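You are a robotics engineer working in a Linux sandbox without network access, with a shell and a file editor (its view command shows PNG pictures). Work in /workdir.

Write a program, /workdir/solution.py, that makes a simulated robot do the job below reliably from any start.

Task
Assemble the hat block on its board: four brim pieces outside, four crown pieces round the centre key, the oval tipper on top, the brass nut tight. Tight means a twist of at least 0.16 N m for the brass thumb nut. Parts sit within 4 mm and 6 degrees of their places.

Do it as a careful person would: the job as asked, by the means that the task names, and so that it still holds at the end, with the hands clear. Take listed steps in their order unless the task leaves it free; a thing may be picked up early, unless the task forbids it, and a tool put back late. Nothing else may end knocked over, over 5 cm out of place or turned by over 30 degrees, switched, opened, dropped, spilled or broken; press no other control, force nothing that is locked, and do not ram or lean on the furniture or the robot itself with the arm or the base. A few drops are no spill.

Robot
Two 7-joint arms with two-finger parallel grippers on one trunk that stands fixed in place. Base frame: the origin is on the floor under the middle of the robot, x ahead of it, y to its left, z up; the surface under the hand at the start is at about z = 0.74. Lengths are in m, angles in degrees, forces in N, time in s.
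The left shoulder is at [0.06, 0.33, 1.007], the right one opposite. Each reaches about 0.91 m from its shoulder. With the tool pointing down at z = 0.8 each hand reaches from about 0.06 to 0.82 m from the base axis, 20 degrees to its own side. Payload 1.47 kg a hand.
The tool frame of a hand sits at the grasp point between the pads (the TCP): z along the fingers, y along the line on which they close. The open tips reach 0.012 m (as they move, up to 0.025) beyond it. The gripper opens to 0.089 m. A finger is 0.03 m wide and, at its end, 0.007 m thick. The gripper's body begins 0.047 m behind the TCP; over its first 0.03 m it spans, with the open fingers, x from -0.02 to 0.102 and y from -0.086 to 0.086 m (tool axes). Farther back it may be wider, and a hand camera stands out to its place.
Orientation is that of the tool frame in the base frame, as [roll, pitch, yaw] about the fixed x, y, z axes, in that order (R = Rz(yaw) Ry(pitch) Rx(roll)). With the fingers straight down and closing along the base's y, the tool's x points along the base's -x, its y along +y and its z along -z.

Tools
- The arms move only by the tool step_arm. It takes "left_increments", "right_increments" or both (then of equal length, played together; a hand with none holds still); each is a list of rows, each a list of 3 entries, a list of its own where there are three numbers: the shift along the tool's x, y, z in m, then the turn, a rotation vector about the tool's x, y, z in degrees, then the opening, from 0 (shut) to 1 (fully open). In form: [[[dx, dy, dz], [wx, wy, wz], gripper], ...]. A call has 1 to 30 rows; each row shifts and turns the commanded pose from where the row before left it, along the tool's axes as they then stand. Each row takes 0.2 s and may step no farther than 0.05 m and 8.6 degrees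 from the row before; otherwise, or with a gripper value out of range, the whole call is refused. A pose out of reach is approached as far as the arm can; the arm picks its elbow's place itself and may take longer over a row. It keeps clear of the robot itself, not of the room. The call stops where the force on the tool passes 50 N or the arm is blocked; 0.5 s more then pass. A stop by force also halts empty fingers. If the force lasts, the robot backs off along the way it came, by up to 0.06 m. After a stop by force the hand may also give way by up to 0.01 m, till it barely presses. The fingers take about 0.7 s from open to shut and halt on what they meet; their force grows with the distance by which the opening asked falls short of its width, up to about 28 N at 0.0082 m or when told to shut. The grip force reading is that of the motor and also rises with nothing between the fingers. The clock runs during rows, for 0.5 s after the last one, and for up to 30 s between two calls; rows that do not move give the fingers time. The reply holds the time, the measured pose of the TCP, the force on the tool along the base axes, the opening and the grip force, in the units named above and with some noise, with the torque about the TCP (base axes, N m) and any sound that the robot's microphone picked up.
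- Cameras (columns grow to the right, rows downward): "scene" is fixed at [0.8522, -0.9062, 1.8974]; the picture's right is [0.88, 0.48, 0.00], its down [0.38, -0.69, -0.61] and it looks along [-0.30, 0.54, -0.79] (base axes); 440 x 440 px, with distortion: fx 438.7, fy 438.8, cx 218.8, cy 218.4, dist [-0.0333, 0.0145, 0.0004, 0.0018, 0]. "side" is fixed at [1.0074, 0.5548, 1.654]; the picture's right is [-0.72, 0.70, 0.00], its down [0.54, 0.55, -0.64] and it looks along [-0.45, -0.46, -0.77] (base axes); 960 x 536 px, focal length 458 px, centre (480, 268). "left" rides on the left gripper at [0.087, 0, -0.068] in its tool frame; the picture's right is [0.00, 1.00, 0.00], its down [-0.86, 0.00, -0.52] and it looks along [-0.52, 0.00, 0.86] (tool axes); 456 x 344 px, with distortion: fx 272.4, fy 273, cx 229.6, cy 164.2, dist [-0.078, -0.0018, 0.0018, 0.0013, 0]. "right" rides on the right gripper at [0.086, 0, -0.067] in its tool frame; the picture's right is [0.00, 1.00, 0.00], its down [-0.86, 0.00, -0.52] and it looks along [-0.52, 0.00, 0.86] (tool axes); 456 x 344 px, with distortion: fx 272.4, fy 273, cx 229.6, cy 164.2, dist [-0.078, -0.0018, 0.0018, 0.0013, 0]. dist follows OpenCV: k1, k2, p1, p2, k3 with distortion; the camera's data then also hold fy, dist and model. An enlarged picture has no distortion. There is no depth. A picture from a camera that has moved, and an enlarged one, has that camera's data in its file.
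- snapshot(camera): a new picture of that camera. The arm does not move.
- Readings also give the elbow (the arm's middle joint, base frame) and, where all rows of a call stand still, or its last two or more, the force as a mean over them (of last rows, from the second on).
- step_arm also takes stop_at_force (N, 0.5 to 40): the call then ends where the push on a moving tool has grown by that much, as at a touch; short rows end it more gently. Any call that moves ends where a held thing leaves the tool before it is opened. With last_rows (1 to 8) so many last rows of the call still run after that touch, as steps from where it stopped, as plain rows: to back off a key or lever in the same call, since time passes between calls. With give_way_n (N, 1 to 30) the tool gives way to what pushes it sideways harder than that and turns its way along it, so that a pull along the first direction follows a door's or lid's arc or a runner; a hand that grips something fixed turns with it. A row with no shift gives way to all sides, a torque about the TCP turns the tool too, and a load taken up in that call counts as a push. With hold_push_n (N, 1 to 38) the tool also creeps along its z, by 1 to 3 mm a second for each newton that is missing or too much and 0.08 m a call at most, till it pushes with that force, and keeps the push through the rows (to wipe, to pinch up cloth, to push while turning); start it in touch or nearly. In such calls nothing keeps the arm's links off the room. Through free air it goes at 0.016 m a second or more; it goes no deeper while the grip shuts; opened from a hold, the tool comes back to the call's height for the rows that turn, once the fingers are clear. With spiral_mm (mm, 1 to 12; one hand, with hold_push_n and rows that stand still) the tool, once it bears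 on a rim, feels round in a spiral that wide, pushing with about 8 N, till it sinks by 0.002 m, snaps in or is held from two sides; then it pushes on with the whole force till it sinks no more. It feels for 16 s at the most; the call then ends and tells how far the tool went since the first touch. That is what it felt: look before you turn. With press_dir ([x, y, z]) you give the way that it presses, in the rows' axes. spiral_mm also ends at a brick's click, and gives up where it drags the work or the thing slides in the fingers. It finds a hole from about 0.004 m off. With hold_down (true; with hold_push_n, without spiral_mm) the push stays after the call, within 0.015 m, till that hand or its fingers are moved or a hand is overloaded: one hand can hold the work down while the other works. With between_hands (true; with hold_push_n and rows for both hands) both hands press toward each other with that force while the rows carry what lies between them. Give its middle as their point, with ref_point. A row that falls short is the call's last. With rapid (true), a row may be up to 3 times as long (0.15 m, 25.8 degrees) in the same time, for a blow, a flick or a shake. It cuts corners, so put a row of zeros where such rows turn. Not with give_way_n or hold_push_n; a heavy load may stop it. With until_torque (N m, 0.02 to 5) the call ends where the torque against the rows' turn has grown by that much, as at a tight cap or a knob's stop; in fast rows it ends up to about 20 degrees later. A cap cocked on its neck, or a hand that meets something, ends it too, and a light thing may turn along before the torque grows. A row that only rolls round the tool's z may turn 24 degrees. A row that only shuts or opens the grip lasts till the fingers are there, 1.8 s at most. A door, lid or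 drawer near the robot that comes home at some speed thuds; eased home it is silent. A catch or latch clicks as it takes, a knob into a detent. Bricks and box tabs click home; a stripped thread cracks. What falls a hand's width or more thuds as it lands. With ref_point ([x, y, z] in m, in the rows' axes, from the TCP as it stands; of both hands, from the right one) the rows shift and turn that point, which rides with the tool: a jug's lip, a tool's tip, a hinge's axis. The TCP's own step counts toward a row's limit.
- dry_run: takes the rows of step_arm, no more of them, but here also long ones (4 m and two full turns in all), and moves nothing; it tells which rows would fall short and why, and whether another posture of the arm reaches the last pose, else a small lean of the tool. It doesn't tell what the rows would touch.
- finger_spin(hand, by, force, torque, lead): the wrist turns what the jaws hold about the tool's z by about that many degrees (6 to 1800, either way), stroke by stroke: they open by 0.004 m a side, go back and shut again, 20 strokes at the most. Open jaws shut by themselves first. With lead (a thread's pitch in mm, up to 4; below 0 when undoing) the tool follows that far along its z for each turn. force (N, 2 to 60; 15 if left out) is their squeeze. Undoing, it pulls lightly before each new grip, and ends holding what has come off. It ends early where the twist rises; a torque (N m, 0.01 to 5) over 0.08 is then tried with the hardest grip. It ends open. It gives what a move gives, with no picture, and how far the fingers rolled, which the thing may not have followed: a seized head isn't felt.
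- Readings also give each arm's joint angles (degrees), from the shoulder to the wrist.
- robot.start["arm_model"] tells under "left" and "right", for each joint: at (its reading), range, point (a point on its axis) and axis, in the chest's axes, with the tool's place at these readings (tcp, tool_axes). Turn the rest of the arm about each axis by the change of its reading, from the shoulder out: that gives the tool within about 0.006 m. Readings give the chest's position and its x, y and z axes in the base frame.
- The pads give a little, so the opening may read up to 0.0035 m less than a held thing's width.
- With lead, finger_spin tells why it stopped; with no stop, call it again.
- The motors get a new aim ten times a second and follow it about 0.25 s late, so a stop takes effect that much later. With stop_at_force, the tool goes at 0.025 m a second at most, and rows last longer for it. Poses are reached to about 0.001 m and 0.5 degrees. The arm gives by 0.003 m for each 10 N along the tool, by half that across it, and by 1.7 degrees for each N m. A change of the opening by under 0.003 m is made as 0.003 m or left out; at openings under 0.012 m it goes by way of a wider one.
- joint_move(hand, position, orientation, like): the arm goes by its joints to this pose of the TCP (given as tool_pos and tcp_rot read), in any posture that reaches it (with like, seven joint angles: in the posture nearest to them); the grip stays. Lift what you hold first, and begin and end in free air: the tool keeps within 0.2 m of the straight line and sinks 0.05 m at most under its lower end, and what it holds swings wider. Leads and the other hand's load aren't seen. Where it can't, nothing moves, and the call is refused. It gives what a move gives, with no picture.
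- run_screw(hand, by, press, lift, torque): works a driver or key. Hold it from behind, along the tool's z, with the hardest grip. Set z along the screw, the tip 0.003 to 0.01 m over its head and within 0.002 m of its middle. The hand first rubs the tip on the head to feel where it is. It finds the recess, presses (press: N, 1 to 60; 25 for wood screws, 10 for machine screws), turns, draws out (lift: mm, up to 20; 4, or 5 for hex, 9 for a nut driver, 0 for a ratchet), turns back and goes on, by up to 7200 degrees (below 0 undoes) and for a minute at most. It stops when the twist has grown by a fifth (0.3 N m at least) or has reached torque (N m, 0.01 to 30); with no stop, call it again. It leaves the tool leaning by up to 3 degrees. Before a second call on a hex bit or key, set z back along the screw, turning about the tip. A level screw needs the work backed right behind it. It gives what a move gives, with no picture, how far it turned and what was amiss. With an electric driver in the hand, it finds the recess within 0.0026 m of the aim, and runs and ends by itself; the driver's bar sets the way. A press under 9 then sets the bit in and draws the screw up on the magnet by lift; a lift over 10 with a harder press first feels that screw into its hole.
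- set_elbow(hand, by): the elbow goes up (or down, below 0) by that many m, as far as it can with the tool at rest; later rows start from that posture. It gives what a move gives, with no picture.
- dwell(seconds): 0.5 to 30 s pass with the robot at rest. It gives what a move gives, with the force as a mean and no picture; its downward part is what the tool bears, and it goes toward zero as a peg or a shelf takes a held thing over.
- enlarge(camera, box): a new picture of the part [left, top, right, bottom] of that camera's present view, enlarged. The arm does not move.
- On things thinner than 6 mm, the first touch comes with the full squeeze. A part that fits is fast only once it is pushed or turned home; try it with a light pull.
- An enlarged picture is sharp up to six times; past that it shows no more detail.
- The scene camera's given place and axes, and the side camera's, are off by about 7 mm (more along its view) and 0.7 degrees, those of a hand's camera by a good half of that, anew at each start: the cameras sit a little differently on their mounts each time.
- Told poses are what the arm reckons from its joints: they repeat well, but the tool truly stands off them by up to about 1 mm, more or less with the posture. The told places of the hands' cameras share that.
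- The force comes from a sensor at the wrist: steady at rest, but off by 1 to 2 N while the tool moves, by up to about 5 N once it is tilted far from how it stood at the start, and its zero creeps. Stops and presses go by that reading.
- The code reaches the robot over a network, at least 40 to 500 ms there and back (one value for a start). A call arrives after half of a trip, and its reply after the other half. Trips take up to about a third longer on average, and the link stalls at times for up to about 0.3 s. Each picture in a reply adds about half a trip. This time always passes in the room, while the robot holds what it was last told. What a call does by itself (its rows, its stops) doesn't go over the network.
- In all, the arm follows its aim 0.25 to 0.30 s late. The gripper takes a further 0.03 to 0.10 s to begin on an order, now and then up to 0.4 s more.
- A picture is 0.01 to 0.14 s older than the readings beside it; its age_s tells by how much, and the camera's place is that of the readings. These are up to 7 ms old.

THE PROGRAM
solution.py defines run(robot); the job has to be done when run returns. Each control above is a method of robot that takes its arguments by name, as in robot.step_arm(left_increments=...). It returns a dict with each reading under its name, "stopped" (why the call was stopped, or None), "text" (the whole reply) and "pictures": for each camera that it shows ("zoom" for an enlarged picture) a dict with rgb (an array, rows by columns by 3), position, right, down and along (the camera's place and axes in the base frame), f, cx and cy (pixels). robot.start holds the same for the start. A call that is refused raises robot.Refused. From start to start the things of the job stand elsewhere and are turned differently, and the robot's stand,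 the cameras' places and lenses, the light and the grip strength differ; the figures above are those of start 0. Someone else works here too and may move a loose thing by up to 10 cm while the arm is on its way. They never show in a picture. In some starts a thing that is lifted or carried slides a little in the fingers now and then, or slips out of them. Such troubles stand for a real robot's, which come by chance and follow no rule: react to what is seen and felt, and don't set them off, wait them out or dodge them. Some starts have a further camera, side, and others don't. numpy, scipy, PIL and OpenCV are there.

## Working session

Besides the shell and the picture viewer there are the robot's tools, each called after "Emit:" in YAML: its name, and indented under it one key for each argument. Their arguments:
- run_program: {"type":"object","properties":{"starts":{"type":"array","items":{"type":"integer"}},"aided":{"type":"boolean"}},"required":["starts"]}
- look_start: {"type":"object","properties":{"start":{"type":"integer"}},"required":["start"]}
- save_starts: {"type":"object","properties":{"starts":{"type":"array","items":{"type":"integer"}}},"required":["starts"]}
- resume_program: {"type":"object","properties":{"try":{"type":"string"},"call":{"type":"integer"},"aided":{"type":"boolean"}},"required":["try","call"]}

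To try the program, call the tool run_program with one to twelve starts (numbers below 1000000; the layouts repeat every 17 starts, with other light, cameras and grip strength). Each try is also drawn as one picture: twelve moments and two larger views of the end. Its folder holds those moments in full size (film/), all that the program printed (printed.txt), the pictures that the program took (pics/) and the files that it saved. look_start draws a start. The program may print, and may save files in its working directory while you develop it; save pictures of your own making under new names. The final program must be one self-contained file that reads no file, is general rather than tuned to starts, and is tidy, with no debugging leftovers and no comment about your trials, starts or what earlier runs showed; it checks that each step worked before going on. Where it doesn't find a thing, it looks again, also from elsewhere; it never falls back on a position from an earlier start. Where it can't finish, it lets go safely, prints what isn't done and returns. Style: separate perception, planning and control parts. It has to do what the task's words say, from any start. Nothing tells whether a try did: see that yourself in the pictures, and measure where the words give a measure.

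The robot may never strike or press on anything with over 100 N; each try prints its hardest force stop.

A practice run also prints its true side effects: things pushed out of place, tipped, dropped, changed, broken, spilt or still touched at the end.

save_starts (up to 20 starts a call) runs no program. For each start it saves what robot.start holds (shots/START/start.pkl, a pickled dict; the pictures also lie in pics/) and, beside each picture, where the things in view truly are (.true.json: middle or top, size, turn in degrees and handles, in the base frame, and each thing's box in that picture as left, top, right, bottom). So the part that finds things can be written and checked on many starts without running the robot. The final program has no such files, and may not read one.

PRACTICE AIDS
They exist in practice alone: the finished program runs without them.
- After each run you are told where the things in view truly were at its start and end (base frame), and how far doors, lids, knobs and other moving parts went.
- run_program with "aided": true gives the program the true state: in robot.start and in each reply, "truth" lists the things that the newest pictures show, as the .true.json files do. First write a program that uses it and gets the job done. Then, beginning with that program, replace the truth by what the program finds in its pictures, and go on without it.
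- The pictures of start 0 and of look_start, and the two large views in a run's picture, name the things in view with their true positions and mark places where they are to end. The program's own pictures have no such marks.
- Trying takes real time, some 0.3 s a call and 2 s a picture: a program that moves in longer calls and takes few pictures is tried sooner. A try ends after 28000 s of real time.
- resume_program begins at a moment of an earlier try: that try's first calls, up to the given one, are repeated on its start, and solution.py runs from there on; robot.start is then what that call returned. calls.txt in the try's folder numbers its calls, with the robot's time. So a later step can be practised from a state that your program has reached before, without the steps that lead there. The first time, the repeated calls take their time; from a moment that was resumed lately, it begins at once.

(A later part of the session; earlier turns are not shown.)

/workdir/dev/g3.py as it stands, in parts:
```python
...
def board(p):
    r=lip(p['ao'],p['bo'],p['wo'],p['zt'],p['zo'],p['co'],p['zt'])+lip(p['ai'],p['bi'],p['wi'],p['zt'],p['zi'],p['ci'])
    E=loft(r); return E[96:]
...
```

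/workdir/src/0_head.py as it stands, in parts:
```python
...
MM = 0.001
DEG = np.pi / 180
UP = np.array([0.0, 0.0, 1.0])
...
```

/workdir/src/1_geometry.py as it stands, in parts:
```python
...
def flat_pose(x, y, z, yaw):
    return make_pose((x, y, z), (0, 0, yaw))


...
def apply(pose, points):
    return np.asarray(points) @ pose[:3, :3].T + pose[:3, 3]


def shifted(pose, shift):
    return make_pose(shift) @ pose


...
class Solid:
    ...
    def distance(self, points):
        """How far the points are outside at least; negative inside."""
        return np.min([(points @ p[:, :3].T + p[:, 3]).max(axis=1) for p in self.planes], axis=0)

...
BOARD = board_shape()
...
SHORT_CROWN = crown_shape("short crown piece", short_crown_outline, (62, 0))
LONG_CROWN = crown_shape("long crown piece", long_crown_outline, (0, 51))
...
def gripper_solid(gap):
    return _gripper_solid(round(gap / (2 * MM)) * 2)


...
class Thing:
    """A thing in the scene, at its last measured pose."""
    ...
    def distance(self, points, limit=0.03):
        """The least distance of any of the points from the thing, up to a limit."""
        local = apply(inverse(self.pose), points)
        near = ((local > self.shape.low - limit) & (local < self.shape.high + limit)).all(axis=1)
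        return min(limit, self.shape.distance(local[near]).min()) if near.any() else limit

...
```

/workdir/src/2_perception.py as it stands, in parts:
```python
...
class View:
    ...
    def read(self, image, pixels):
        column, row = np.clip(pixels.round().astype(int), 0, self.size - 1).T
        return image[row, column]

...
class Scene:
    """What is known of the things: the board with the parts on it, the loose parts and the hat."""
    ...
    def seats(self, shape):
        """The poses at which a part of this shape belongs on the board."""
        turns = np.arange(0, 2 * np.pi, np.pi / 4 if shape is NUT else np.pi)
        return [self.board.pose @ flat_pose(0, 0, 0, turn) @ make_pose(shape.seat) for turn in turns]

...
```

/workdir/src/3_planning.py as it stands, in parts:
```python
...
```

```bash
    """Rough joint angles, in degrees, that reach a tool pose with the elbow up."""
    span, twist = wrist_span(hand, pose)
    length = np.clip(np.linalg.norm(span), 0.14, UPPER_ARM + FOREARM - 0.001)
    elbow = np.arccos((UPPER_ARM ** 2 + FOREARM ** 2 - length ** 2) / (2 * UPPER_ARM * FOREARM))
    lift = np.arccos((UPPER_ARM ** 2 + length ** 2 - FOREARM ** 2) / (2 * UPPER_ARM * length))
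    shoulder = np.arctan2(np.hypot(*span[:2]), span[2]) - lift - 10.2 * DEG
    bend = 202.9 * DEG - elbow
    lean = np.arctan2(pose[:2, 2] @ unit(span[:2]), -pose[2, 2])
    heading = np.arctan2(span[1], span[0])
    side = SIDES[hand]
    return np.array([-side * heading, shoulder, 0, bend, 0, np.pi - shoulder - bend - lean, side * twist]) / DEG


def swing(hand, start, end, shares):
    """Poses on the way from start to end, round the shoulder and never through the last joint's stop."""
    def polar(pose):
        yaw, tilt = split_turn(pose)
        heading = heading_of(hand, pose[:3, 3])
        radius = np.linalg.norm(pose[:2, 3] - SHOULDERS[hand][:2])
        return np.r_[radius, heading, pose[2, 3], wrap(yaw - heading), tilt]

    first, last = polar(start), polar(end)
    poses = []
    for radius, heading, z, twist, *tilt in first + np.outer(shares, last - first):
        x, y = SHOULDERS[hand][:2] + radius * np.array([np.cos(heading), np.sin(heading)])
        poses.append(tool_pose((x, y, z), heading + twist) @ make_pose(turn=tilt))
    return poses


def rise(hand, pose, load=None):
    """Poses from this one up to where the gripper, and a load given in its frame, pass over everything."""
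    points = gripper_solid(0).vertices if load is None else np.r_[gripper_solid(0).vertices, load.corners]
    height = TRAVEL_Z - apply(pose, points)[:, 2].min()
    steps = np.linspace(0, height, int(height / 0.03) + 2)[1:] if height > 2 * MM else []
    return [pulled_in(hand, shifted(pose, step * UP), 0.005 + 0.05 * step) for step in steps]


def parking(hand):
    return tool_pose((0.27, 0.58 * SIDES[hand], 1.1), 50 * DEG * SIDES[hand])


def viewpoint(hand, target, distance, twist, pitch=CAMERA_LEAN):
    """A tool pose from which the hand's camera looks at a point; at full pitch it looks straight down."""
    pose = tool_pose((0, 0, 0), heading_of(hand, np.asarray(target)) + twist, pitch)
    sight = apply(pose, [-np.sin(CAMERA_LEAN), 0, np.cos(CAMERA_LEAN)])
    return pulled_in(hand, shifted(pose, target - distance * sight - apply(pose, CAMERA_IN_TOOL)), 0.03)


def survey_views(hand, round_number=0):
    """Viewpoints that cover a hand's half of the table; each round has other ones."""
    side = SIDES[hand]
    stations = ((0.34, 0.47, 0.48, 65, 31), (0.62, 0.50, 0.48, -30, 31), (0.70, 0.25, 0.46, 25, 31),
                (0.48, 0.33, 0.38, 0, 31), (0.40, 0.10, 0.46, -70, 31), (0.44, 0.22, 0.42, -135, 5),
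                (0.50, 0.28, 0.42, 125, 5))
    jitter = np.random.default_rng(round_number).uniform(-1, 1, (len(stations), 3)) * (round_number > 0)
    return [viewpoint(hand, (x + 0.08 * dx, side * (y + 0.1 * dy), TABLE_Z), distance,
                      side * np.clip(twist + 30 * turn, -135, 135) * DEG, pitch * DEG)
            for (x, y, distance, twist, pitch), (dx, dy, turn) in zip(stations, jitter)]


def views_around(hand, point):
    target = (point[0], point[1], TABLE_Z)
    return [viewpoint(hand, target, 0.46, twist * DEG, pitch * DEG) for twist, pitch in ((-50, 20), (0, 31), (50, 20))]


def nearest_hand(point):
    return min(HANDS, key=lambda hand: np.linalg.norm(point[:2] - SHOULDERS[hand][:2]))


class Grip:
    """A way to hold a part: the tool's pose in the part's frame and the part's width there."""

    def __init__(self, pose, width, cost):
        self.pose, self.width, self.cost = pose, width, cost


def grip_sites(shape):
    """Where an upright part can be pinched: middle, closing direction, width, heights of tips and wall, cost."""
    if shape in (LONG_BRIM, SHORT_BRIM):
        a, b = (BRIM_INNER + BRIM_WIDTH / 2 - 0.5) * MM
        for off in (0, 8, -8, 16, -16, 22, -22):
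            t = (off + (90 if shape is LONG_BRIM else 0)) * DEG
            middle = np.array([a * np.cos(t), b * np.sin(t)]) - shape.seat[:2]
            yield middle, np.arctan2(a * np.sin(t), b * np.cos(t)), 51 * MM, 9.7 * MM, 20 * MM, abs(off) / 16
    elif shape is SHORT_CROWN:
        yield (-4 * MM, 0), np.pi / 2, 54 * MM, 60 * MM, 95 * MM, 0
    elif shape is LONG_CROWN:
        for x, tips in itertools.product((0, 4, -4, 8, -8, 12.5, -12.5), (67.5, 71)):
            yield (x * MM, 2 * MM), np.pi / 2, 50.6 * MM, tips * MM, 100 * MM, abs(x) / 40 + (tips - 67.5) / 10
    elif shape is KEY:
        yield (0, 0), np.pi / 2, 21.6 * MM, 102.8 * MM, 117 * MM, 0
        yield (0, 0), 0, 29.6 * MM, 102.8 * MM, 117 * MM, 0.2
    elif shape is TIPPER:
        yield (0, 0), np.pi / 2, 52 * MM, 3 * MM, 13 * MM, 0
    else:
        for closing in np.arange(0, np.pi, np.pi / 8):
            yield (0, 0), closing, 37.2 * MM, 3.5 * MM, 17.5 * MM, 0


def pinch(middle, closing, width, tips, wall, pitch, roll=0.0):
    """The tool pose whose pads reach down to the given height and bear on the wall about its middle."""
    pose = tool_pose((0, 0, 0), closing - np.pi / 2, pitch, roll)
    x, z = np.meshgrid(np.linspace(-PAD_HALF_WIDTH, PAD_HALF_WIDTH, 31), tip_reach(width) - np.arange(38) * MM)
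    pad = apply(pose, np.c_[x.ravel(), np.zeros(x.size), z.ravel()])
    lift = tips + abs(np.sin(roll)) * (width / 2 + 8 * MM) - pad[:, 2].min()
    bearing = pad[pad[:, 2] <= pad[:, 2].min() + wall - tips].mean(axis=0)
    return shifted(pose, (middle[0] - bearing[0], middle[1] - bearing[1], lift))


@lru_cache(maxsize=None)
def grips_for(shape, fetching):
    """Grips on an upright part, best first. For fetching it, the tool may also lean sideways."""
    grips = []
    for middle, closing, width, tips, wall, cost in grip_sites(shape):
        pitches = (0,) if shape is NUT and not fetching else (0, 8, -8, 15, -15, 22, 30, 38)
        rolls = (0, 7, -7, 13, -13) if fetching else (0,)
        for flip, pitch, roll in itertools.product((0, np.pi), pitches, rolls):
            low = min(tips, 4 * MM) if roll and tips < 0.02 else tips
            pose = pinch(middle, closing + flip, width, low, wall, pitch * DEG, roll * DEG)
            grips.append(Grip(pose, width, cost + abs(pitch) / 20 + (pitch / 30) ** 2 + abs(roll) / 3))
    return sorted(grips, key=lambda grip: grip.cost)


def clearance(points, obstacles):
    return min([points[:, 2].min() - TABLE_Z] + [thing.distance(points) for thing in obstacles])


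def passable(hand, tool, gap, obstacles, load, margin, straight):
    """Whether the gripper can stand at a pose, and leave it upwards, at first straight, with its load."""
    if min(reach_to_spare(hand, shifted(tool, height * UP)) for height in (0, straight)) < 6 * MM:
        return False
    near = [thing for thing in obstacles if np.linalg.norm((thing.middle - tool[:3, 3])[:2]) < thing.shape.radius + 0.25]
    for pose in [tool, shifted(tool, 12 * MM * UP), *rise(hand, tool, load)]:
        points = apply(pose, gripper_solid(gap).skin)
        if points[:, 2].min() < TABLE_Z + 1.5 * MM or any(thing.distance(points) < margin for thing in near):
            return False
        aside = np.linalg.norm((pose - tool)[:2, 3]) > MM
        if aside and any(thing.distance(apply(pose, load.skin)) < 4 * MM for thing in near):
            return False
    return True


def opening_for(hand, thing, grip, obstacles):
    """The opening with which the fingers can come down on a part, or None if there is no way."""
    tool, load = thing.pose @ grip.pose, Thing(thing.shape, inverse(grip.pose))
    others = [other for other in obstacles if other is not thing]
    for spare in (11 * MM, 6 * MM):
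        gap = grip.width + 2 * spare
        if passable(hand, tool, gap, others, load, 3 * MM, approach_height(thing.shape)):
            return gap
    return None


def approach_height(shape):
    """How far above its grip the tool stands when the fingertips are just clear of the part."""
    return 0.055 if shape in (SHORT_CROWN, LONG_CROWN) else 0.04


def hover_height(shape):
    """How far above its seat a part is clear of all that it has to fit into."""
    return {KEY: SPINDLE_TOP - FLOOR + 6, TIPPER: 40, NUT: 22}.get(shape, 29) * MM


RELEASE_SPARE = 2.5 * MM


def can_seat(hand, shape, grip, seat, scene):
    load = Thing(shape, inverse(grip.pose))
    obstacles = [*scene.assembly, *scene.loose, *scene.bystanders]
    tool = seat @ grip.pose
    if shape is NUT and abs(wrist_span(hand, tool)[1]) > 50 * DEG:
        return False
    return passable(hand, tool, grip.width + 2 * RELEASE_SPARE, obstacles, load, 1.0 * MM, hover_height(shape))


def strain(hand, pose):
    """A cost for working near the end of the arm's reach or of its last joint's range."""
    twist = abs(wrist_span(hand, pose)[1])
    return max(0, 1 - reach_to_spare(hand, pose) / 0.03) + 0.3 * (twist / TWIST_LIMIT) ** 4


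class Move:
    """A plan to take a part with a hand and bring it to a goal: its seat, or a place on the table."""

    def __init__(self, hand, thing, grip, opening, goal, seating):
        self.hand, self.thing, self.grip, self.opening = hand, thing, grip, opening
        self.goal, self.seating = goal, seating


def plan_seating(scene, things, refused=()):
    """The best way to bring one of these parts straight to a seat, or None."""
    options = []
    for thing, hand in itertools.product(things, HANDS):
        seats = scene.free_seats(thing.shape)
        for grip in grips_for(thing.shape, False):
            if reach_to_spare(hand, thing.pose @ grip.pose) > 0 and (hand, thing, grip) not in refused:
                cost = grip.cost + strain(hand, thing.pose @ grip.pose) + (hand != nearest_hand(thing.middle)) * 0.3
                options += [(cost + strain(hand, seat @ grip.pose), hand, thing, grip, seat) for seat in seats
                            if reach_to_spare(hand, seat @ grip.pose) > 0]
    for _, hand, thing, grip, seat in sorted(options, key=lambda option: option[0]):
        if can_seat(hand, thing.shape, grip, seat, scene):
            opening = opening_for(hand, thing, grip, scene.things)
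            if opening:
                return Move(hand, thing, grip, opening, seat, True)
    return None


def free_places(scene, shape, near):
    """Points with room for a part, inside the area where things have stood, the nearest first."""
    area = ConvexHull(np.concatenate(scene.haunts)).equations
    spots = np.mgrid[0.25:0.8:0.03, -0.6:0.6:0.03].reshape(2, -1).T
    size = np.linalg.norm(shape.vertices[:, :2], axis=1).max()
    spots = spots[(spots @ area[:, :2].T + area[:, 2]).max(axis=1) < -0.6 * size]
    for thing in scene.things:
        outline = ConvexHull(thing.corners[:, :2]).equations
        spots = spots[(spots @ outline[:, :2].T + outline[:, 2]).max(axis=1) > size + 0.015]
    return spots[np.argsort(np.linalg.norm(spots - near[:2], axis=1))]


def places_to_put(scene, hand, shape, grip, near):
    """Poses on the table at which the hand can put down a part that it holds with this grip."""
    load = Thing(shape, inverse(grip.pose))
    for spot in free_places(scene, shape, near)[:120:3]:
        for twist in (0, 45, -45, 90, -90, 130, -130):
            yaw = heading_of(hand, spot) + twist * DEG - split_turn(grip.pose)[0]
            place = flat_pose(*spot, TABLE_Z, yaw)
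            if passable(hand, place @ grip.pose, grip.width + 0.014, scene.things, load, 3 * MM, 0.03):
                yield place


def plan_fetch(scene, thing, refused=()):
    """A way to bring a part to a place on the table from where it can go to its seat, or None."""
    rest = scene.without(thing)
    options = [(grip.cost + strain(hand, thing.pose @ grip.pose), hand, grip)
               for hand in HANDS for grip in grips_for(thing.shape, True)
               if reach_to_spare(hand, thing.pose @ grip.pose) > 0 and (hand, thing, grip) not in refused]
    takes = ((hand, grip, opening_for(hand, thing, grip, scene.things))
             for _, hand, grip in sorted(options, key=lambda option: option[0]))
    for hand, grip, opening in itertools.islice((take for take in takes if take[2]), 3):
        for place in places_to_put(rest, hand, thing.shape, grip, (scene.board.middle + SHOULDERS[hand]) / 2):
            onward = plan_seating(rest, [Thing(thing.shape, place)])
            if onward:
                return Move(hand, thing, grip, opening, place, False)
    return None


def snug_pose(scene, shape, seat):
    """The seat, moved a little to where the part has most room between the lips and its neighbours."""
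    if shape in (KEY, TIPPER, NUT):
        below = [thing.pose for thing in scene.mounted if thing.shape is KEY and shape is TIPPER]
        turn = wrap(2 * (yaw_of(below[0]) - yaw_of(seat))) / 2 if below else 0
        return seat @ flat_pose(0, 0, 0, turn)
    outline = shape.skin[shape.skin[:, 2] < 12 * MM] * (1, 1, 0) + 10 * MM * UP
    rim = shape.edges[(shape.edges[:, :2, 2] < 1e-6).all(axis=1), 0]
    peers = [thing for thing in scene.mounted if thing.shape.colour == shape.colour]

    def outside(points, a, b):
        x, y = points[:, 0] / MM, points[:, 1] / MM
        return (np.hypot(x / a, y / b) - 1) / np.hypot(x / a ** 2, y / b ** 2) * np.hypot(x / a, y / b)

    def crowding(move):
        pose = seat @ flat_pose(move[0] * MM, move[1] * MM, 0, move[2] * DEG)
        points = apply(inverse(scene.board.pose) @ pose, rim)
        if shape.colour == "red":
            gaps = [-outside(points, 153.55, 137.55), outside(points, 101.55, 85.55)]
        else:
            gaps = [0.4 - outside(points, 98, 82)]
        gaps += [thing.shape.distance(apply(inverse(thing.pose) @ pose, outline)) / MM for thing in peers]
        return sum(np.exp(-2 * np.clip(np.sort(gap)[:12], -3, 3)).mean() for gap in gaps) + 0.02 * move @ move

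    move = np.clip(minimize(crowding, np.zeros(3), method="Powell", options={"xtol": 0.03, "ftol": 1e-3}).x, -2, 2)
    return seat @ flat_pose(move[0] * MM, move[1] * MM, 0, move[2] * DEG)
EOF
cat > src/4_control.py <<'EOF'


# ======================================================================================
# Control
# ======================================================================================

class Arm:
    """One arm with its gripper and its camera."""

    def __init__(self, rig, hand):
        self.rig, self.robot, self.hand = rig, rig.robot, hand
        self.camera = Camera()
        self.opening = min(1.0, self.gap / FULL_GAP)
        self.load = None

    @property
    def pose(self):
        turn = Rotation.from_euler("xyz", self.rig.readings[self.hand + "_tcp_rot"], degrees=True)
        return make_pose(self.rig.readings[self.hand + "_tool_pos"], turn.as_rotvec())

    @property
    def gap(self):
        return self.rig.readings[self.hand + "_finger_gap"]

    @property
    def force(self):
        return np.array(self.rig.readings[self.hand + "_wrist_force"])

    def held(self):
        """The load as a thing in the base frame, in a list; an empty list without one."""
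        return [Thing(self.load.shape, self.pose @ self.load.pose)] if self.load else []

    def call(self, tool, **arguments):
        """Calls one of the robot's tools that move. Returns why it stopped, or None."""
        try:
            reply = getattr(self.robot, tool)(**arguments)
        except self.robot.Refused as refusal:
            raise Trouble(f"the robot refused a move ({refusal})") from None
        self.rig.readings.update(reply)
        if self.load and self.opening == 0 and self.gap < 0.012:
            self.load = None
            raise Trouble("the part left the fingers")
        return reply["stopped"]

    def step(self, rows, **options):
        return self.call("step_arm", **{self.hand + "_increments": rows}, **options)

    def rows(self, poses):
        steps = [inverse(first) @ second for first, second in zip([self.pose, *poses], poses)]
        return [[step[:3, 3].tolist(), (turn_between(np.eye(4), step) / DEG).tolist(), self.opening] for step in steps]

    def _rows_needed(self, target, stride, turn):
        path = swing(self.hand, self.pose, target, np.linspace(0, 1, 9))
        distance, angle = np.sum([pose_gap(first, second) for first, second in zip(path, path[1:])], axis=0)
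        return max(1, int(np.ceil(max(distance / stride, angle / turn))))

    def glide(self, target):
        """Moves through free air, starting and ending gently."""
        stride, turn = (0.02, 5 * DEG) if self.load else (0.03, 5.3 * DEG)
        legs = (self._rows_needed(target, stride, turn) + 27) // 28
        for end in swing(self.hand, self.pose, target, np.arange(1, legs + 1) / legs):
            shares = np.linspace(0, 1, min(self._rows_needed(end, stride, turn) + 1, 30) + 1)[1:]
            stopped = self.step(self.rows(swing(self.hand, self.pose, end, shares ** 2 * (3 - 2 * shares))))
            if stopped:
                raise Trouble(f"a move was stopped ({stopped})")
        if pose_gap(self.pose, target)[0] > 0.012:
            raise Trouble("the hand fell short of its aim")

    def feel(self, target, stride=4 * MM, force=5.0):
        """Moves slowly until it gets there or touches something. Returns whether it touched."""
        legs = (self._rows_needed(target, stride, 2 * DEG) + 28) // 29
        for end in swing(self.hand, self.pose, target, np.arange(1, legs + 1) / legs):
            count = min(self._rows_needed(end, stride, 2 * DEG), 30)
            stopped = self.step(self.rows(swing(self.hand, self.pose, end, np.arange(1, count + 1) / count)),
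                                stop_at_force=force)
            if stopped and "force" not in stopped:
                raise Trouble(f"a move was stopped ({stopped})")
            if stopped:
                return True
        return False

    def creep(self, target):
        """Moves slowly through a space that ought to be free."""
        if self.feel(target):
            raise Trouble("the hand touched something on its way")

    def jump(self, target):
        """Goes by the joints from one high pose to another, which also puts the elbow back up."""
        turn = Rotation.from_matrix(target[:3, :3]).as_euler("xyz", degrees=True)
        stopped = self.call("joint_move", hand=self.hand, position=target[:3, 3].tolist(), orientation=turn.tolist(),
                            like=posture(self.hand, target).tolist())
        if stopped:
            raise Trouble(f"a move was stopped ({stopped})")

    def ascend(self):
        """Rises to where the hand and its load pass over everything."""
        path = rise(self.hand, self.pose, self.load)
        straight = [pose for pose in path if np.linalg.norm((pose - self.pose)[:2, 3]) < MM]
        for pose in straight[-1:] + path[len(straight):][-1:]:
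            self.glide(pose)

    def travel(self, target):
        """Goes over everything to a high pose, or to the high pose above a low one."""
        self.rig.make_room(self)
        self.ascend()
        above = ([target] + rise(self.hand, target, self.load))[-1]
        if self.load:
            self.glide(above)
            return
        try:
            self.glide(pulled_in(self.hand, shifted(self.pose, max(0, 1.0 - self.pose[2, 3]) * UP)))
            self.jump(pulled_in(self.hand, shifted(above, max(0, 1.0 - above[2, 3]) * UP), 0.02))
        except Trouble:
            self.glide(above)

    def descend(self, target):
        """Comes down from above to a pose near other things."""
        path = rise(self.hand, target, self.load)
        straight = [pose for pose in path if np.linalg.norm((pose - target)[:2, 3]) < MM]
        for pose in path[-1:]:
            self.glide(pose)
        for pose in straight[-1:] if len(straight) < len(path) else []:
            self.creep(pose)
        self.creep(target)

    def set_gap(self, gap):
        self.opening = float(np.clip(gap / FULL_GAP, 0, 1))
        self.step([[[0, 0, 0], [0, 0, 0], self.opening]])

    def let_go(self, spare):
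        self.load = None
        self.set_gap(self.gap + 2 * spare + 1.5 * MM)

    def look(self, detail=None):
        """A view from the hand's camera and, for points of detail, an enlarged one of them."""
        gripper = Thing(gripper_solid(self.gap), self.pose)
        views = [View(self.camera, self.robot.snapshot(camera=self.hand)["pictures"][self.hand], gripper)]
        box = None if detail is None else views[0].box_round(detail)
        if box:
            views.append(View(self.camera, self.robot.enlarge(camera=self.hand, box=box)["pictures"]["zoom"], gripper))
        return views


class Rig:
    """The robot: its latest readings and its two arms, of which one works at a time."""

    def __init__(self, robot):
        self.robot, self.readings = robot, dict(robot.start)
        self.arms = {hand: Arm(self, hand) for hand in HANDS}

    def make_room(self, arm):
        for other in self.arms.values():
            if other is not arm:
                self.park(other)

    def park(self, arm):
        if pose_gap(arm.pose, parking(arm.hand))[0] > 0.03:
            arm.ascend()
            try:
                arm.jump(parking(arm.hand))
            except Trouble:
                arm.glide(parking(arm.hand))

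    def tour(self, hand, viewpoints):
        """Pictures from as many of the viewpoints as the hand can get to."""
        arm, views = self.arms[hand], []
        for pose in viewpoints:
            try:
                arm.travel(pose)
            except Trouble as trouble:
                print(f"A viewpoint was left out: {trouble}.")
            views += arm.look()
        return views
EOF
cat > src/5_job.py <<'EOF'


# ======================================================================================
# The job
# ======================================================================================

class Job:
    """Finds the parts and mounts them one by one, looking again whenever something is amiss."""

    def __init__(self, robot):
        self.rig, self.scene = Rig(robot), Scene()
        self.refused = set()
        self.rounds = 0
        self.tight = False

    def survey(self):
        views = [view for hand in HANDS for view in self.rig.tour(hand, survey_views(hand, self.rounds))]
        self.rounds += 1
        return views

    def get_bearings(self):
        """Calibrates the hands' cameras on the things on the table and finds those things."""
        views = self.survey()
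        for arm in self.rig.arms.values():
            arm.camera.tint = table_tint([view for view in views if view.camera is arm.camera])
        plain = guess_things(views, [LONG_BRIM, LONG_BRIM, LONG_CROWN, LONG_CROWN, SHORT_BRIM, SHORT_BRIM])
        calibrate(views, plain, (12, 9, 6, 4, 3, 2))
        self.scene.update(views)
        calibrate(views, self.scene.things, (3, 2, 1.5, 1))

    def search(self, arm=None, point=None):
        """Looks round a point and then, as long as something is missing, over the whole table."""
        held = arm.held() if arm else []
        if arm and self.scene.update(self.rig.tour(arm.hand, views_around(arm.hand, point)), held) \
                and set(self.scene.missing(held)) <= {HAT}:
            return
        for _ in range(3):
            if self.scene.update(self.survey(), held) and set(self.scene.missing(held)) <= {HAT}:
                return

    def next_shape(self):
        done = [thing.shape for thing in self.scene.mounted]
        return next((shape for shape in PARTS if done.count(shape) < PARTS.count(shape)), None)

    def plan(self, shape):
        things = [thing for thing in self.scene.loose if thing.shape is shape]
        if not things or not self.scene.board:
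            raise Trouble(f"the {shape.name if self.scene.board else BOARD.name} was not found")
        move = plan_seating(self.scene, things, self.refused)
        for thing in things:
            move = move or plan_fetch(self.scene, thing, self.refused)
        if not move:
            raise Trouble(f"no way was found to take the {shape.name}")
        return move

    def take(self, move):
        """Looks at the part from close by, grips it and lifts it off the table."""
        arm, thing, grip = self.rig.arms[move.hand], move.thing, move.grip
        above = shifted(thing.pose @ grip.pose, approach_height(thing.shape) * UP)
        arm.travel(above)
        arm.set_gap(FULL_GAP)
        arm.glide(([above] + rise(arm.hand, above))[-1])
        if self.scene.measure_loose(arm.look(), thing) is False:
            raise Trouble(f"the {thing.shape.name} is not where it was")
        arm.set_gap(move.opening)
        arm.descend(shifted(thing.pose @ grip.pose, approach_height(thing.shape) * UP))
        if not self.scene.measure_loose(arm.look(), thing):
            raise Trouble(f"the {thing.shape.name} is not where it was")
        tool = thing.pose @ grip.pose
        arm.creep(shifted(tool, (approach_height(thing.shape) - 0.012) * UP))
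        arm.creep(tool)
        arm.set_gap(0)
        if abs(arm.gap + 1.5 * MM - grip.width) > 5 * MM:
            arm.set_gap(move.opening)
            raise Trouble(f"the fingers did not close on the {thing.shape.name} as they should")
        self.scene.loose.remove(thing)
        arm.load = Thing(thing.shape, inverse(arm.pose) @ thing.pose)
        arm.glide(shifted(arm.pose, 0.02 * UP))

    def check_load(self, arm, views):
        """Measures how the part lies in the fingers. Returns it as a thing in the base frame."""
        held, = arm.held()
        if measure_held(views, held, arm.pose, [held]) < 0.3:
            raise Trouble(f"the {held.shape.name} is not seen in the fingers")
        arm.load.pose = inverse(arm.pose) @ held.pose
        return held

    def aim(self, arm, goal):
        """Measures the part and the board from where the hand stands. Returns the tool's pose at the seat."""
        shape = arm.load.shape
        views = arm.look(Thing(shape, goal).corners)
        held = self.check_load(arm, views)
        if not self.scene.measure_assembly(views, [held]):
            return None
        seat = min(self.scene.seats(shape), key=lambda seat: sum(pose_gap(seat, goal)))
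        return snug_pose(self.scene, shape, seat)

    def seat(self, move):
        """Carries the part in the hand to its seat and lowers it in."""
        arm, shape, goal = self.rig.arms[move.hand], move.thing.shape, move.goal
        hover = hover_height(shape) * UP
        for attempt in range(5):
            arm.travel(shifted(goal @ inverse(arm.load.pose), hover))
            goal = self.aim(arm, goal)
            if goal is None:
                raise Trouble("the board is not where it was")
            arm.descend(shifted(goal @ inverse(arm.load.pose), hover))
            goal = self.aim(arm, goal)
            if goal is None:
                raise Trouble("the board is not where it was")
            tool = goal @ inverse(arm.load.pose)
            for height in (hover - 2 * MM * UP, hover - 4 * MM * UP):
                arm.creep(shifted(tool, height))
            if shape is NUT:
                return self.screw_on(arm, tool)
            if not arm.feel(shifted(tool, 10 * MM * UP), 2.5 * MM, 4):
                arm.feel(shifted(tool, -3 * MM * UP), 1.2 * MM, 4)
            if arm.pose[2, 3] < tool[2, 3] + 2.5 * MM:
                held = self.check_load(arm, arm.look())
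                arm.let_go(RELEASE_SPARE)
                self.scene.mounted.append(Thing(shape, goal))
                arm.creep(shifted(arm.pose, approach_height(shape) * UP))
                self.scene.measure_assembly(arm.look())
                return
            arm.glide(shifted(tool, hover))
        raise Trouble(f"the {shape.name} would not go into its seat")

    def screw_on(self, arm, tool):
        arm.feel(shifted(tool, -3 * MM * UP), 1.0 * MM, 4)
        arm.load = None
        for _ in range(3):
            arm.call("finger_spin", hand=arm.hand, by=1800, force=15, torque=0.25, lead=1.25)
            print(self.rig.readings["text"])
        arm.opening = arm.gap / FULL_GAP
        arm.set_gap(0.05)
        self.scene.mounted.append(Thing(NUT, self.scene.seats(NUT)[0]))
        arm.creep(shifted(arm.pose, 0.04 * UP))
        arm.look()

    def put_down(self, arm, place):
        shape = arm.load.shape
        arm.travel(shifted(place @ inverse(arm.load.pose), 0.02 * UP))
        self.check_load(arm, arm.look())
        tool = place @ inverse(arm.load.pose)
        arm.descend(shifted(tool, 0.01 * UP))
        arm.feel(shifted(tool, -4 * MM * UP), 1.5 * MM, 4)
        self.scene.add(arm.held())
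        self.scene.loose[-1].pose = place
        arm.let_go(6 * MM)
        arm.creep(shifted(arm.pose, approach_height(shape) * UP))

    def work(self):
        self.get_bearings()
        if set(self.scene.missing()) - {HAT}:
            self.search()
        troubles = 0
        while (shape := self.next_shape()) and troubles < 3:
            move = None
            try:
                move = self.plan(shape)
                self.take(move)
                if move.seating:
                    self.seat(move)
                else:
                    self.put_down(self.rig.arms[move.hand], move.goal)
            except Trouble as trouble:
                print(f"Trouble with the {shape.name}: {trouble}.")
                troubles += 1
                arm = self.rig.arms[move.hand] if move else None
                if arm and arm.load:
                    return
                self.search(arm, move.thing.middle if move else None)
        for arm in self.rig.arms.values():
            self.rig.park(arm)


def run(robot):
    Job(robot).work()
EOF
python3 - <<'EOF'
s=open('/workdir/src/2_perception.py').read()
s=s.replace('''    def read(self, image, pixels):''','''    def box_round(self, points):
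        """The part of the picture that holds the points, or None if that is most of it or none of it."""
        pixels = self.project(points)
        low, high = np.maximum(pixels.min(axis=0) - 15, 0), np.minimum(pixels.max(axis=0) + 15, self.size)
        share = max(((high - low) / self.size).max(), 0.25)
        if (high - low).min() < 20 or share > 0.75:
            return None
        low = np.clip((low + high - share * self.size) / 2, 0, (1 - share) * self.size)
        return [int(side) for side in (*low, *(low + share * self.size))]

    def read(self, image, pixels):''')
s=s.replace('''    def add(self, things):''','''    def without(self, thing):
        rest = copy.copy(self)
        rest.loose = [other for other in self.loose if other is not thing]
        return rest

    def add(self, things):''')
open('/workdir/src/2_perception.py','w').write(s)
s=open('/workdir/src/0_head.py').read()
s=s.replace('import itertools','import copy\nimport itertools').replace('from scipy.spatial import ConvexHull','from scipy.optimize import minimize\nfrom scipy.spatial import ConvexHull')
open('/workdir/src/0_head.py','w').write(s)
EOF
cat > dev/t4.py <<'EOF'
exec(open('/workdir/dev/lib.py').read())
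def scene_of(s):
    st=pickle.load(open(f'/workdir/shots/{s}/start.pkl','rb')); T={}
    import json
    for f in glob.glob(f'/workdir/shots/{s}/pics/*.true.json'):
        j=json.load(open(f)); j=j if isinstance(j,list) else [v for v in j.values() if isinstance(v,list)][0]
        for t in j: T[(t['name'],tuple(t['centre']))]=t
    sc=Scene(); sc.add(true_things(T.values()))
    if not sc.bystanders: sc.add([Thing(HAT,flat_pose(sc.board.pose[0,3]+.33,sc.board.pose[1,3],.74,0))])
    return sc
def describe(m):
    y,t=split_turn(m.grip.pose); return '%s %s c%.1f p%.0f r%.0f at(%.0f,%.0f) o%.0f %s'%(m.thing.shape.name[:9],m.hand[0],m.grip.cost,t[1]/DEG,t[0]/DEG,*(m.grip.pose[:2,3]*1e3),m.opening*1e3,'' if m.seating else 'FETCH%s'%m.goal[:2,3].round(2))
def play(sc,verbose=True):
    out=[]; t0=time.time()
    for shape in PARTS:
        for k in range(3):
            th=[t for t in sc.loose if t.shape is shape]
            m=plan_seating(sc,th)
            for t in th: m=m or plan_fetch(sc,t)
            if not m: out.append('FAIL '+shape.name); sc.loose.remove(th[0]); sc.mounted.append(Thing(shape,sc.free_seats(shape)[0])); break
            if verbose or m.grip.cost>1.2 or not m.seating: out.append(describe(m))
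            m.thing.pose=m.goal
            if m.seating: sc.loose.remove(m.thing); sc.mounted.append(m.thing); break
    return '%.0fs '%(time.time()-t0)+' | '.join(out)
if __name__=='__main__':
    for s in map(int,sys.argv[1:]): print(s,play(scene_of(s),s==0),flush=True)
EOF
export OMP_NUM_THREADS=1 OPENBLAS_NUM_THREADS=1; (timeout 500 python3 dev/t4.py 0 1 2 3 4 5 6 7 > /tmp/a.txt 2>&1 &  timeout 500 python3 dev/t4.py 8 9 10 11 12 13 14 15 16 > /tmp/b.txt 2>&1; wait); cat /tmp/a.txt /tmp/b.txt
```

```text
[[-175.0, 175.0], [-116.0, 118.0], [-175.0, 175.0], [-3.0, 181.0], [-175.0, 175.0], [-95.0, 178.0], [-175.0, 175.0]] [[-175.0, 175.0], [-116.0, 118.0], [-175.0, 175.0], [-3.0, 181.0], [-175.0, 175.0], [-95.0, 178.0], [-175.0, 175.0]]
0 3s long brim l c0.0 p0 r0 at(0,11) o73  | long brim l c0.0 p0 r0 at(0,11) o73  | short bri l c0.5 p8 r-0 at(7,-1) o73  | short bri l c0.5 p-8 r-0 at(7,-1) o73  | short cro r c0.0 p0 r0 at(-4,-0) o76  | short cro r c0.0 p0 r0 at(-4,0) o76  | long crow r c1.8 p22 r-0 at(-10,2) o73  | long crow r c1.8 p22 r-0 at(-10,2) o73  | centre ke r c0.0 p0 r0 at(0,-0) o44  | tipper r c0.0 p0 r0 at(-0,0) o74  | thumb nut r c0.0 p0 r0 at(-0,0) o59 
1 1s long crow r c1.8 p22 r-0 at(-10,2) o73  | long crow r c1.8 p22 r-0 at(10,2) o73 
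2 2s long crow r c1.8 p22 r-0 at(10,2) o73  | long crow r c1.8 p22 r-0 at(10,2) o73 
3 2s long crow r c1.8 p22 r-0 at(10,2) o73  | long crow r c1.8 p22 r-0 at(-10,2) o73 
4 2s long crow r c1.8 p22 r-0 at(10,2) o73  | long crow r c1.8 p22 r-0 at(-10,2) o73 
5 2s short bri l c3.9 p30 r-0 at(-3,-44) o73  | long crow r c1.8 p22 r-0 at(10,2) o73  | long crow r c1.8 p22 r-0 at(-10,2) o73 
6 2s short bri l c4.5 p38 r-0 at(3,-27) o73 FETCH[0.4  0.21] | long crow r c1.8 p22 r-0 at(-10,2) o73  | long crow r c1.8 p22 r-0 at(10,2) o73 
7 2s long crow r c1.8 p22 r-0 at(-10,2) o73  | long crow r c1.8 p22 r-0 at(-10,2) o73 
8 3s short bri l c1.5 p15 r-0 at(5,17) o73  | long crow r c1.8 p22 r-0 at(10,2) o73  | long crow r c0.8 p8 r-0 at(13,2) o73 FETCH[ 0.52 -0.18] | long crow l c1.8 p22 r-0 at(10,2) o73 
9 1s long crow r c1.8 p22 r-0 at(10,2) o73  | long crow l c4.0 p38 r-0 at(8,2) o73 
10 1s long crow r c1.8 p22 r-0 at(10,2) o73  | long crow l c1.8 p22 r-0 at(10,2) o73 
11 2s long crow r c1.8 p22 r-0 at(-10,2) o73  | long crow r c1.8 p22 r-0 at(10,2) o73 
12 3s long crow r c1.8 p22 r-0 at(10,2) o73  | long crow r c1.8 p22 r-0 at(-10,2) o73 
13 2s short bri l c1.6 p22 r-0 at(7,2) o73  | long crow r c1.8 p22 r-0 at(10,2) o73  | long crow r c1.8 p22 r-0 at(-10,2) o73 
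14 2s long crow r c1.8 p22 r-0 at(-10,2) o73  | long crow r c1.8 p22 r-0 at(10,2) o73 
15 2s long crow r c1.8 p22 r-0 at(-10,2) o73  | long crow r c1.8 p22 r-0 at(-10,2) o73 
16 2s long crow r c1.8 p22 r-0 at(-10,2) o73  | long crow r c1.8 p22 r-0 at(-10,2) o73 
```

```bash
cd /workdir && wc -l src/*.py && export OMP_NUM_THREADS=1 OPENBLAS_NUM_THREADS=1; cat > dev/t5.py <<'EOF'
exec(open('/workdir/dev/lib.py').read())
sc=Scene(); sc.add([Thing(BOARD,flat_pose(.5,0,.74,0))])
sc.mounted=[Thing(SHORT_CROWN,s) for s in sc.seats(SHORT_CROWN)]+[Thing(LONG_CROWN,sc.seats(LONG_CROWN)[1])]
seat=sc.seats(LONG_CROWN)[0]
for tips in (64,67.5,71,75):
  for pitch in (0,8,15,22,-8,-15):
    row=[]
    for x in (-14,-12.5,-8,-4,0,4,8,12.5,14):
        g=pinch((x*MM,2*MM),np.pi/2,50.6*MM,tips*MM,100*MM,pitch*DEG); r=[9,9]
        for h in (0,.012,.03,.06):
            P=apply(shifted(seat@g,h*UP),gripper_solid(.0556).skin)
            r=np.minimum(r,[sc.board.distance(P),min(t.distance(P) for t in sc.mounted)])
        row.append('%5.1f/%4.1f'%tuple(r*1e3))
    print(tips,'%3d'%pitch,' '.join(row))
EOF
python3 dev/t5.py
```

```text
   27 src/0_head.py
  339 src/1_geometry.py
  546 src/2_perception.py
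  320 src/3_planning.py
  173 src/4_control.py
  178 src/5_job.py
 1583 total
64   0   0.7/ 1.2  -0.8/ 2.7  -3.5/ 7.2  -3.4/11.2  -3.6/15.2  -3.1/11.2  -3.5/ 7.2  -0.8/ 2.7   0.6/ 1.2
64   8   2.8/-0.7   1.7/ 0.5  -1.3/ 4.5  -3.8/ 8.5  -3.2/12.1  -3.3/ 8.8  -3.8/ 4.8  -3.4/ 0.3  -3.2/-1.2
64  15   4.4/-2.2   3.2/-1.2   0.2/ 2.5  -2.5/ 6.3  -3.1/ 9.3  -3.6/ 7.1  -3.7/ 3.1  -3.2/-1.4  -3.1/-2.9
64  22   5.5/-3.5   4.5/-2.7   1.4/ 0.8  -0.6/ 4.0  -3.3/ 7.3  -3.4/ 5.7  -3.6/ 1.7  -3.4/-2.8  -3.3/-4.3
64  -8  -3.2/-1.2  -3.4/ 0.3  -2.6/ 4.8  -3.8/ 8.8  -3.2/12.1  -3.0/ 8.5  -2.0/ 4.5   1.6/ 0.5   2.8/-0.7
64 -15  -3.3/-2.9  -3.8/-1.4  -3.2/ 3.1  -3.8/ 7.1  -3.3/ 9.4  -2.9/ 6.3  -0.0/ 2.5   3.2/-1.1   4.2/-2.2
67.5   0   0.7/ 1.2  -0.8/ 2.7  -3.5/ 7.2  -3.4/11.2  -3.0/15.2  -3.0/11.2  -3.5/ 7.2  -0.8/ 2.7   0.6/ 1.2
67.5   8   3.0/-0.7   1.8/ 0.7  -1.1/ 4.8  -3.6/ 8.2  -2.9/12.2  -3.2/ 9.0  -3.7/ 5.0  -3.5/ 0.5  -3.4/-1.0
67.5  15   4.8/-1.6   3.5/-0.7   0.4/ 2.9  -2.1/ 6.0  -3.3/ 9.9  -3.2/ 7.5  -3.8/ 3.5  -2.5/-1.0  -2.8/-2.5
67.5  22   5.8/-2.8   4.8/-2.1   1.8/ 1.3  -0.3/ 4.3  -3.0/ 7.5  -3.2/ 6.2  -3.7/ 2.2  -3.3/-2.3  -3.5/-3.8
67.5  -8  -3.4/-1.0  -2.9/ 0.5  -2.8/ 5.0  -3.7/ 9.0  -2.6/12.2  -3.1/ 8.2  -1.9/ 4.8   1.8/ 0.7   3.0/-0.7
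67.5 -15  -3.6/-2.5  -3.4/-1.0  -3.6/ 3.5  -3.7/ 7.5  -3.2/ 9.9  -2.5/ 6.0   0.2/ 3.0   3.5/-0.7   4.5/-1.6
71   0   0.7/ 1.2  -0.8/ 2.7  -3.5/ 7.2  -3.4/11.2  -3.0/15.2  -3.0/11.2  -3.4/ 7.2  -0.8/ 2.7   0.6/ 1.2
71   8   3.2/-0.3   2.0/ 0.9  -0.9/ 4.9  -3.6/ 8.6  -3.0/12.1  -3.1/ 9.2  -3.6/ 5.2  -3.5/ 0.7  -3.4/-0.8
71  15   5.0/-1.5   3.8/ 0.0   0.6/ 3.3  -1.8/ 6.5  -3.7/ 9.5  -2.8/ 7.8  -3.4/ 3.8  -2.8/-0.7  -2.5/-2.2
71  22   6.2/-2.4   5.2/-1.1   2.2/ 1.9  -0.1/ 4.7  -2.6/ 7.8  -3.1/ 6.8  -3.7/ 2.8  -3.0/-1.7  -3.8/-3.2
71  -8  -3.4/-0.8  -2.7/ 0.7  -2.9/ 5.2  -3.6/ 9.2  -2.6/12.1  -3.2/ 8.6  -1.8/ 4.9   1.9/ 0.9   3.2/-0.3
71 -15  -3.5/-2.2  -3.2/-0.7  -3.8/ 3.8  -3.3/ 7.8  -3.2/ 9.5  -2.3/ 6.6   0.4/ 3.3   3.7/ 0.0   4.8/-1.5
75   0   0.7/ 1.2  -0.8/ 2.7  -3.5/ 7.2  -3.4/11.2  -3.0/15.2  -3.0/11.2  -2.7/ 7.2  -0.8/ 2.7   0.6/ 1.2
75   8   3.4/-0.0   2.2/ 1.2  -0.7/ 5.2  -3.6/ 8.7  -3.2/12.4  -2.9/ 9.4  -3.4/ 5.4  -3.4/ 0.9  -3.1/-0.6
75  15   5.4/-0.8   4.1/ 0.3   0.8/ 4.1  -1.4/ 6.9  -3.7/10.1  -2.5/ 8.2  -3.4/ 4.2  -3.1/-0.3  -2.1/-1.8
75  22   6.6/-1.5   5.5/-0.7   2.6/ 2.9   0.1/ 5.4  -2.1/ 8.2  -3.5/ 7.3  -3.2/ 3.3  -3.4/-1.2  -3.4/-2.7
75  -8  -3.1/-0.6  -2.9/ 0.9  -3.1/ 5.4  -3.4/ 9.4  -2.8/12.4  -3.2/ 8.7  -1.6/ 5.2   2.1/ 1.2   3.4/-0.0
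75 -15  -3.7/-1.8  -3.0/-0.3  -3.7/ 4.2  -2.9/ 8.2  -3.0/10.2  -2.1/ 6.9   0.7/ 4.1   3.9/ 0.3   5.1/-0.8
```

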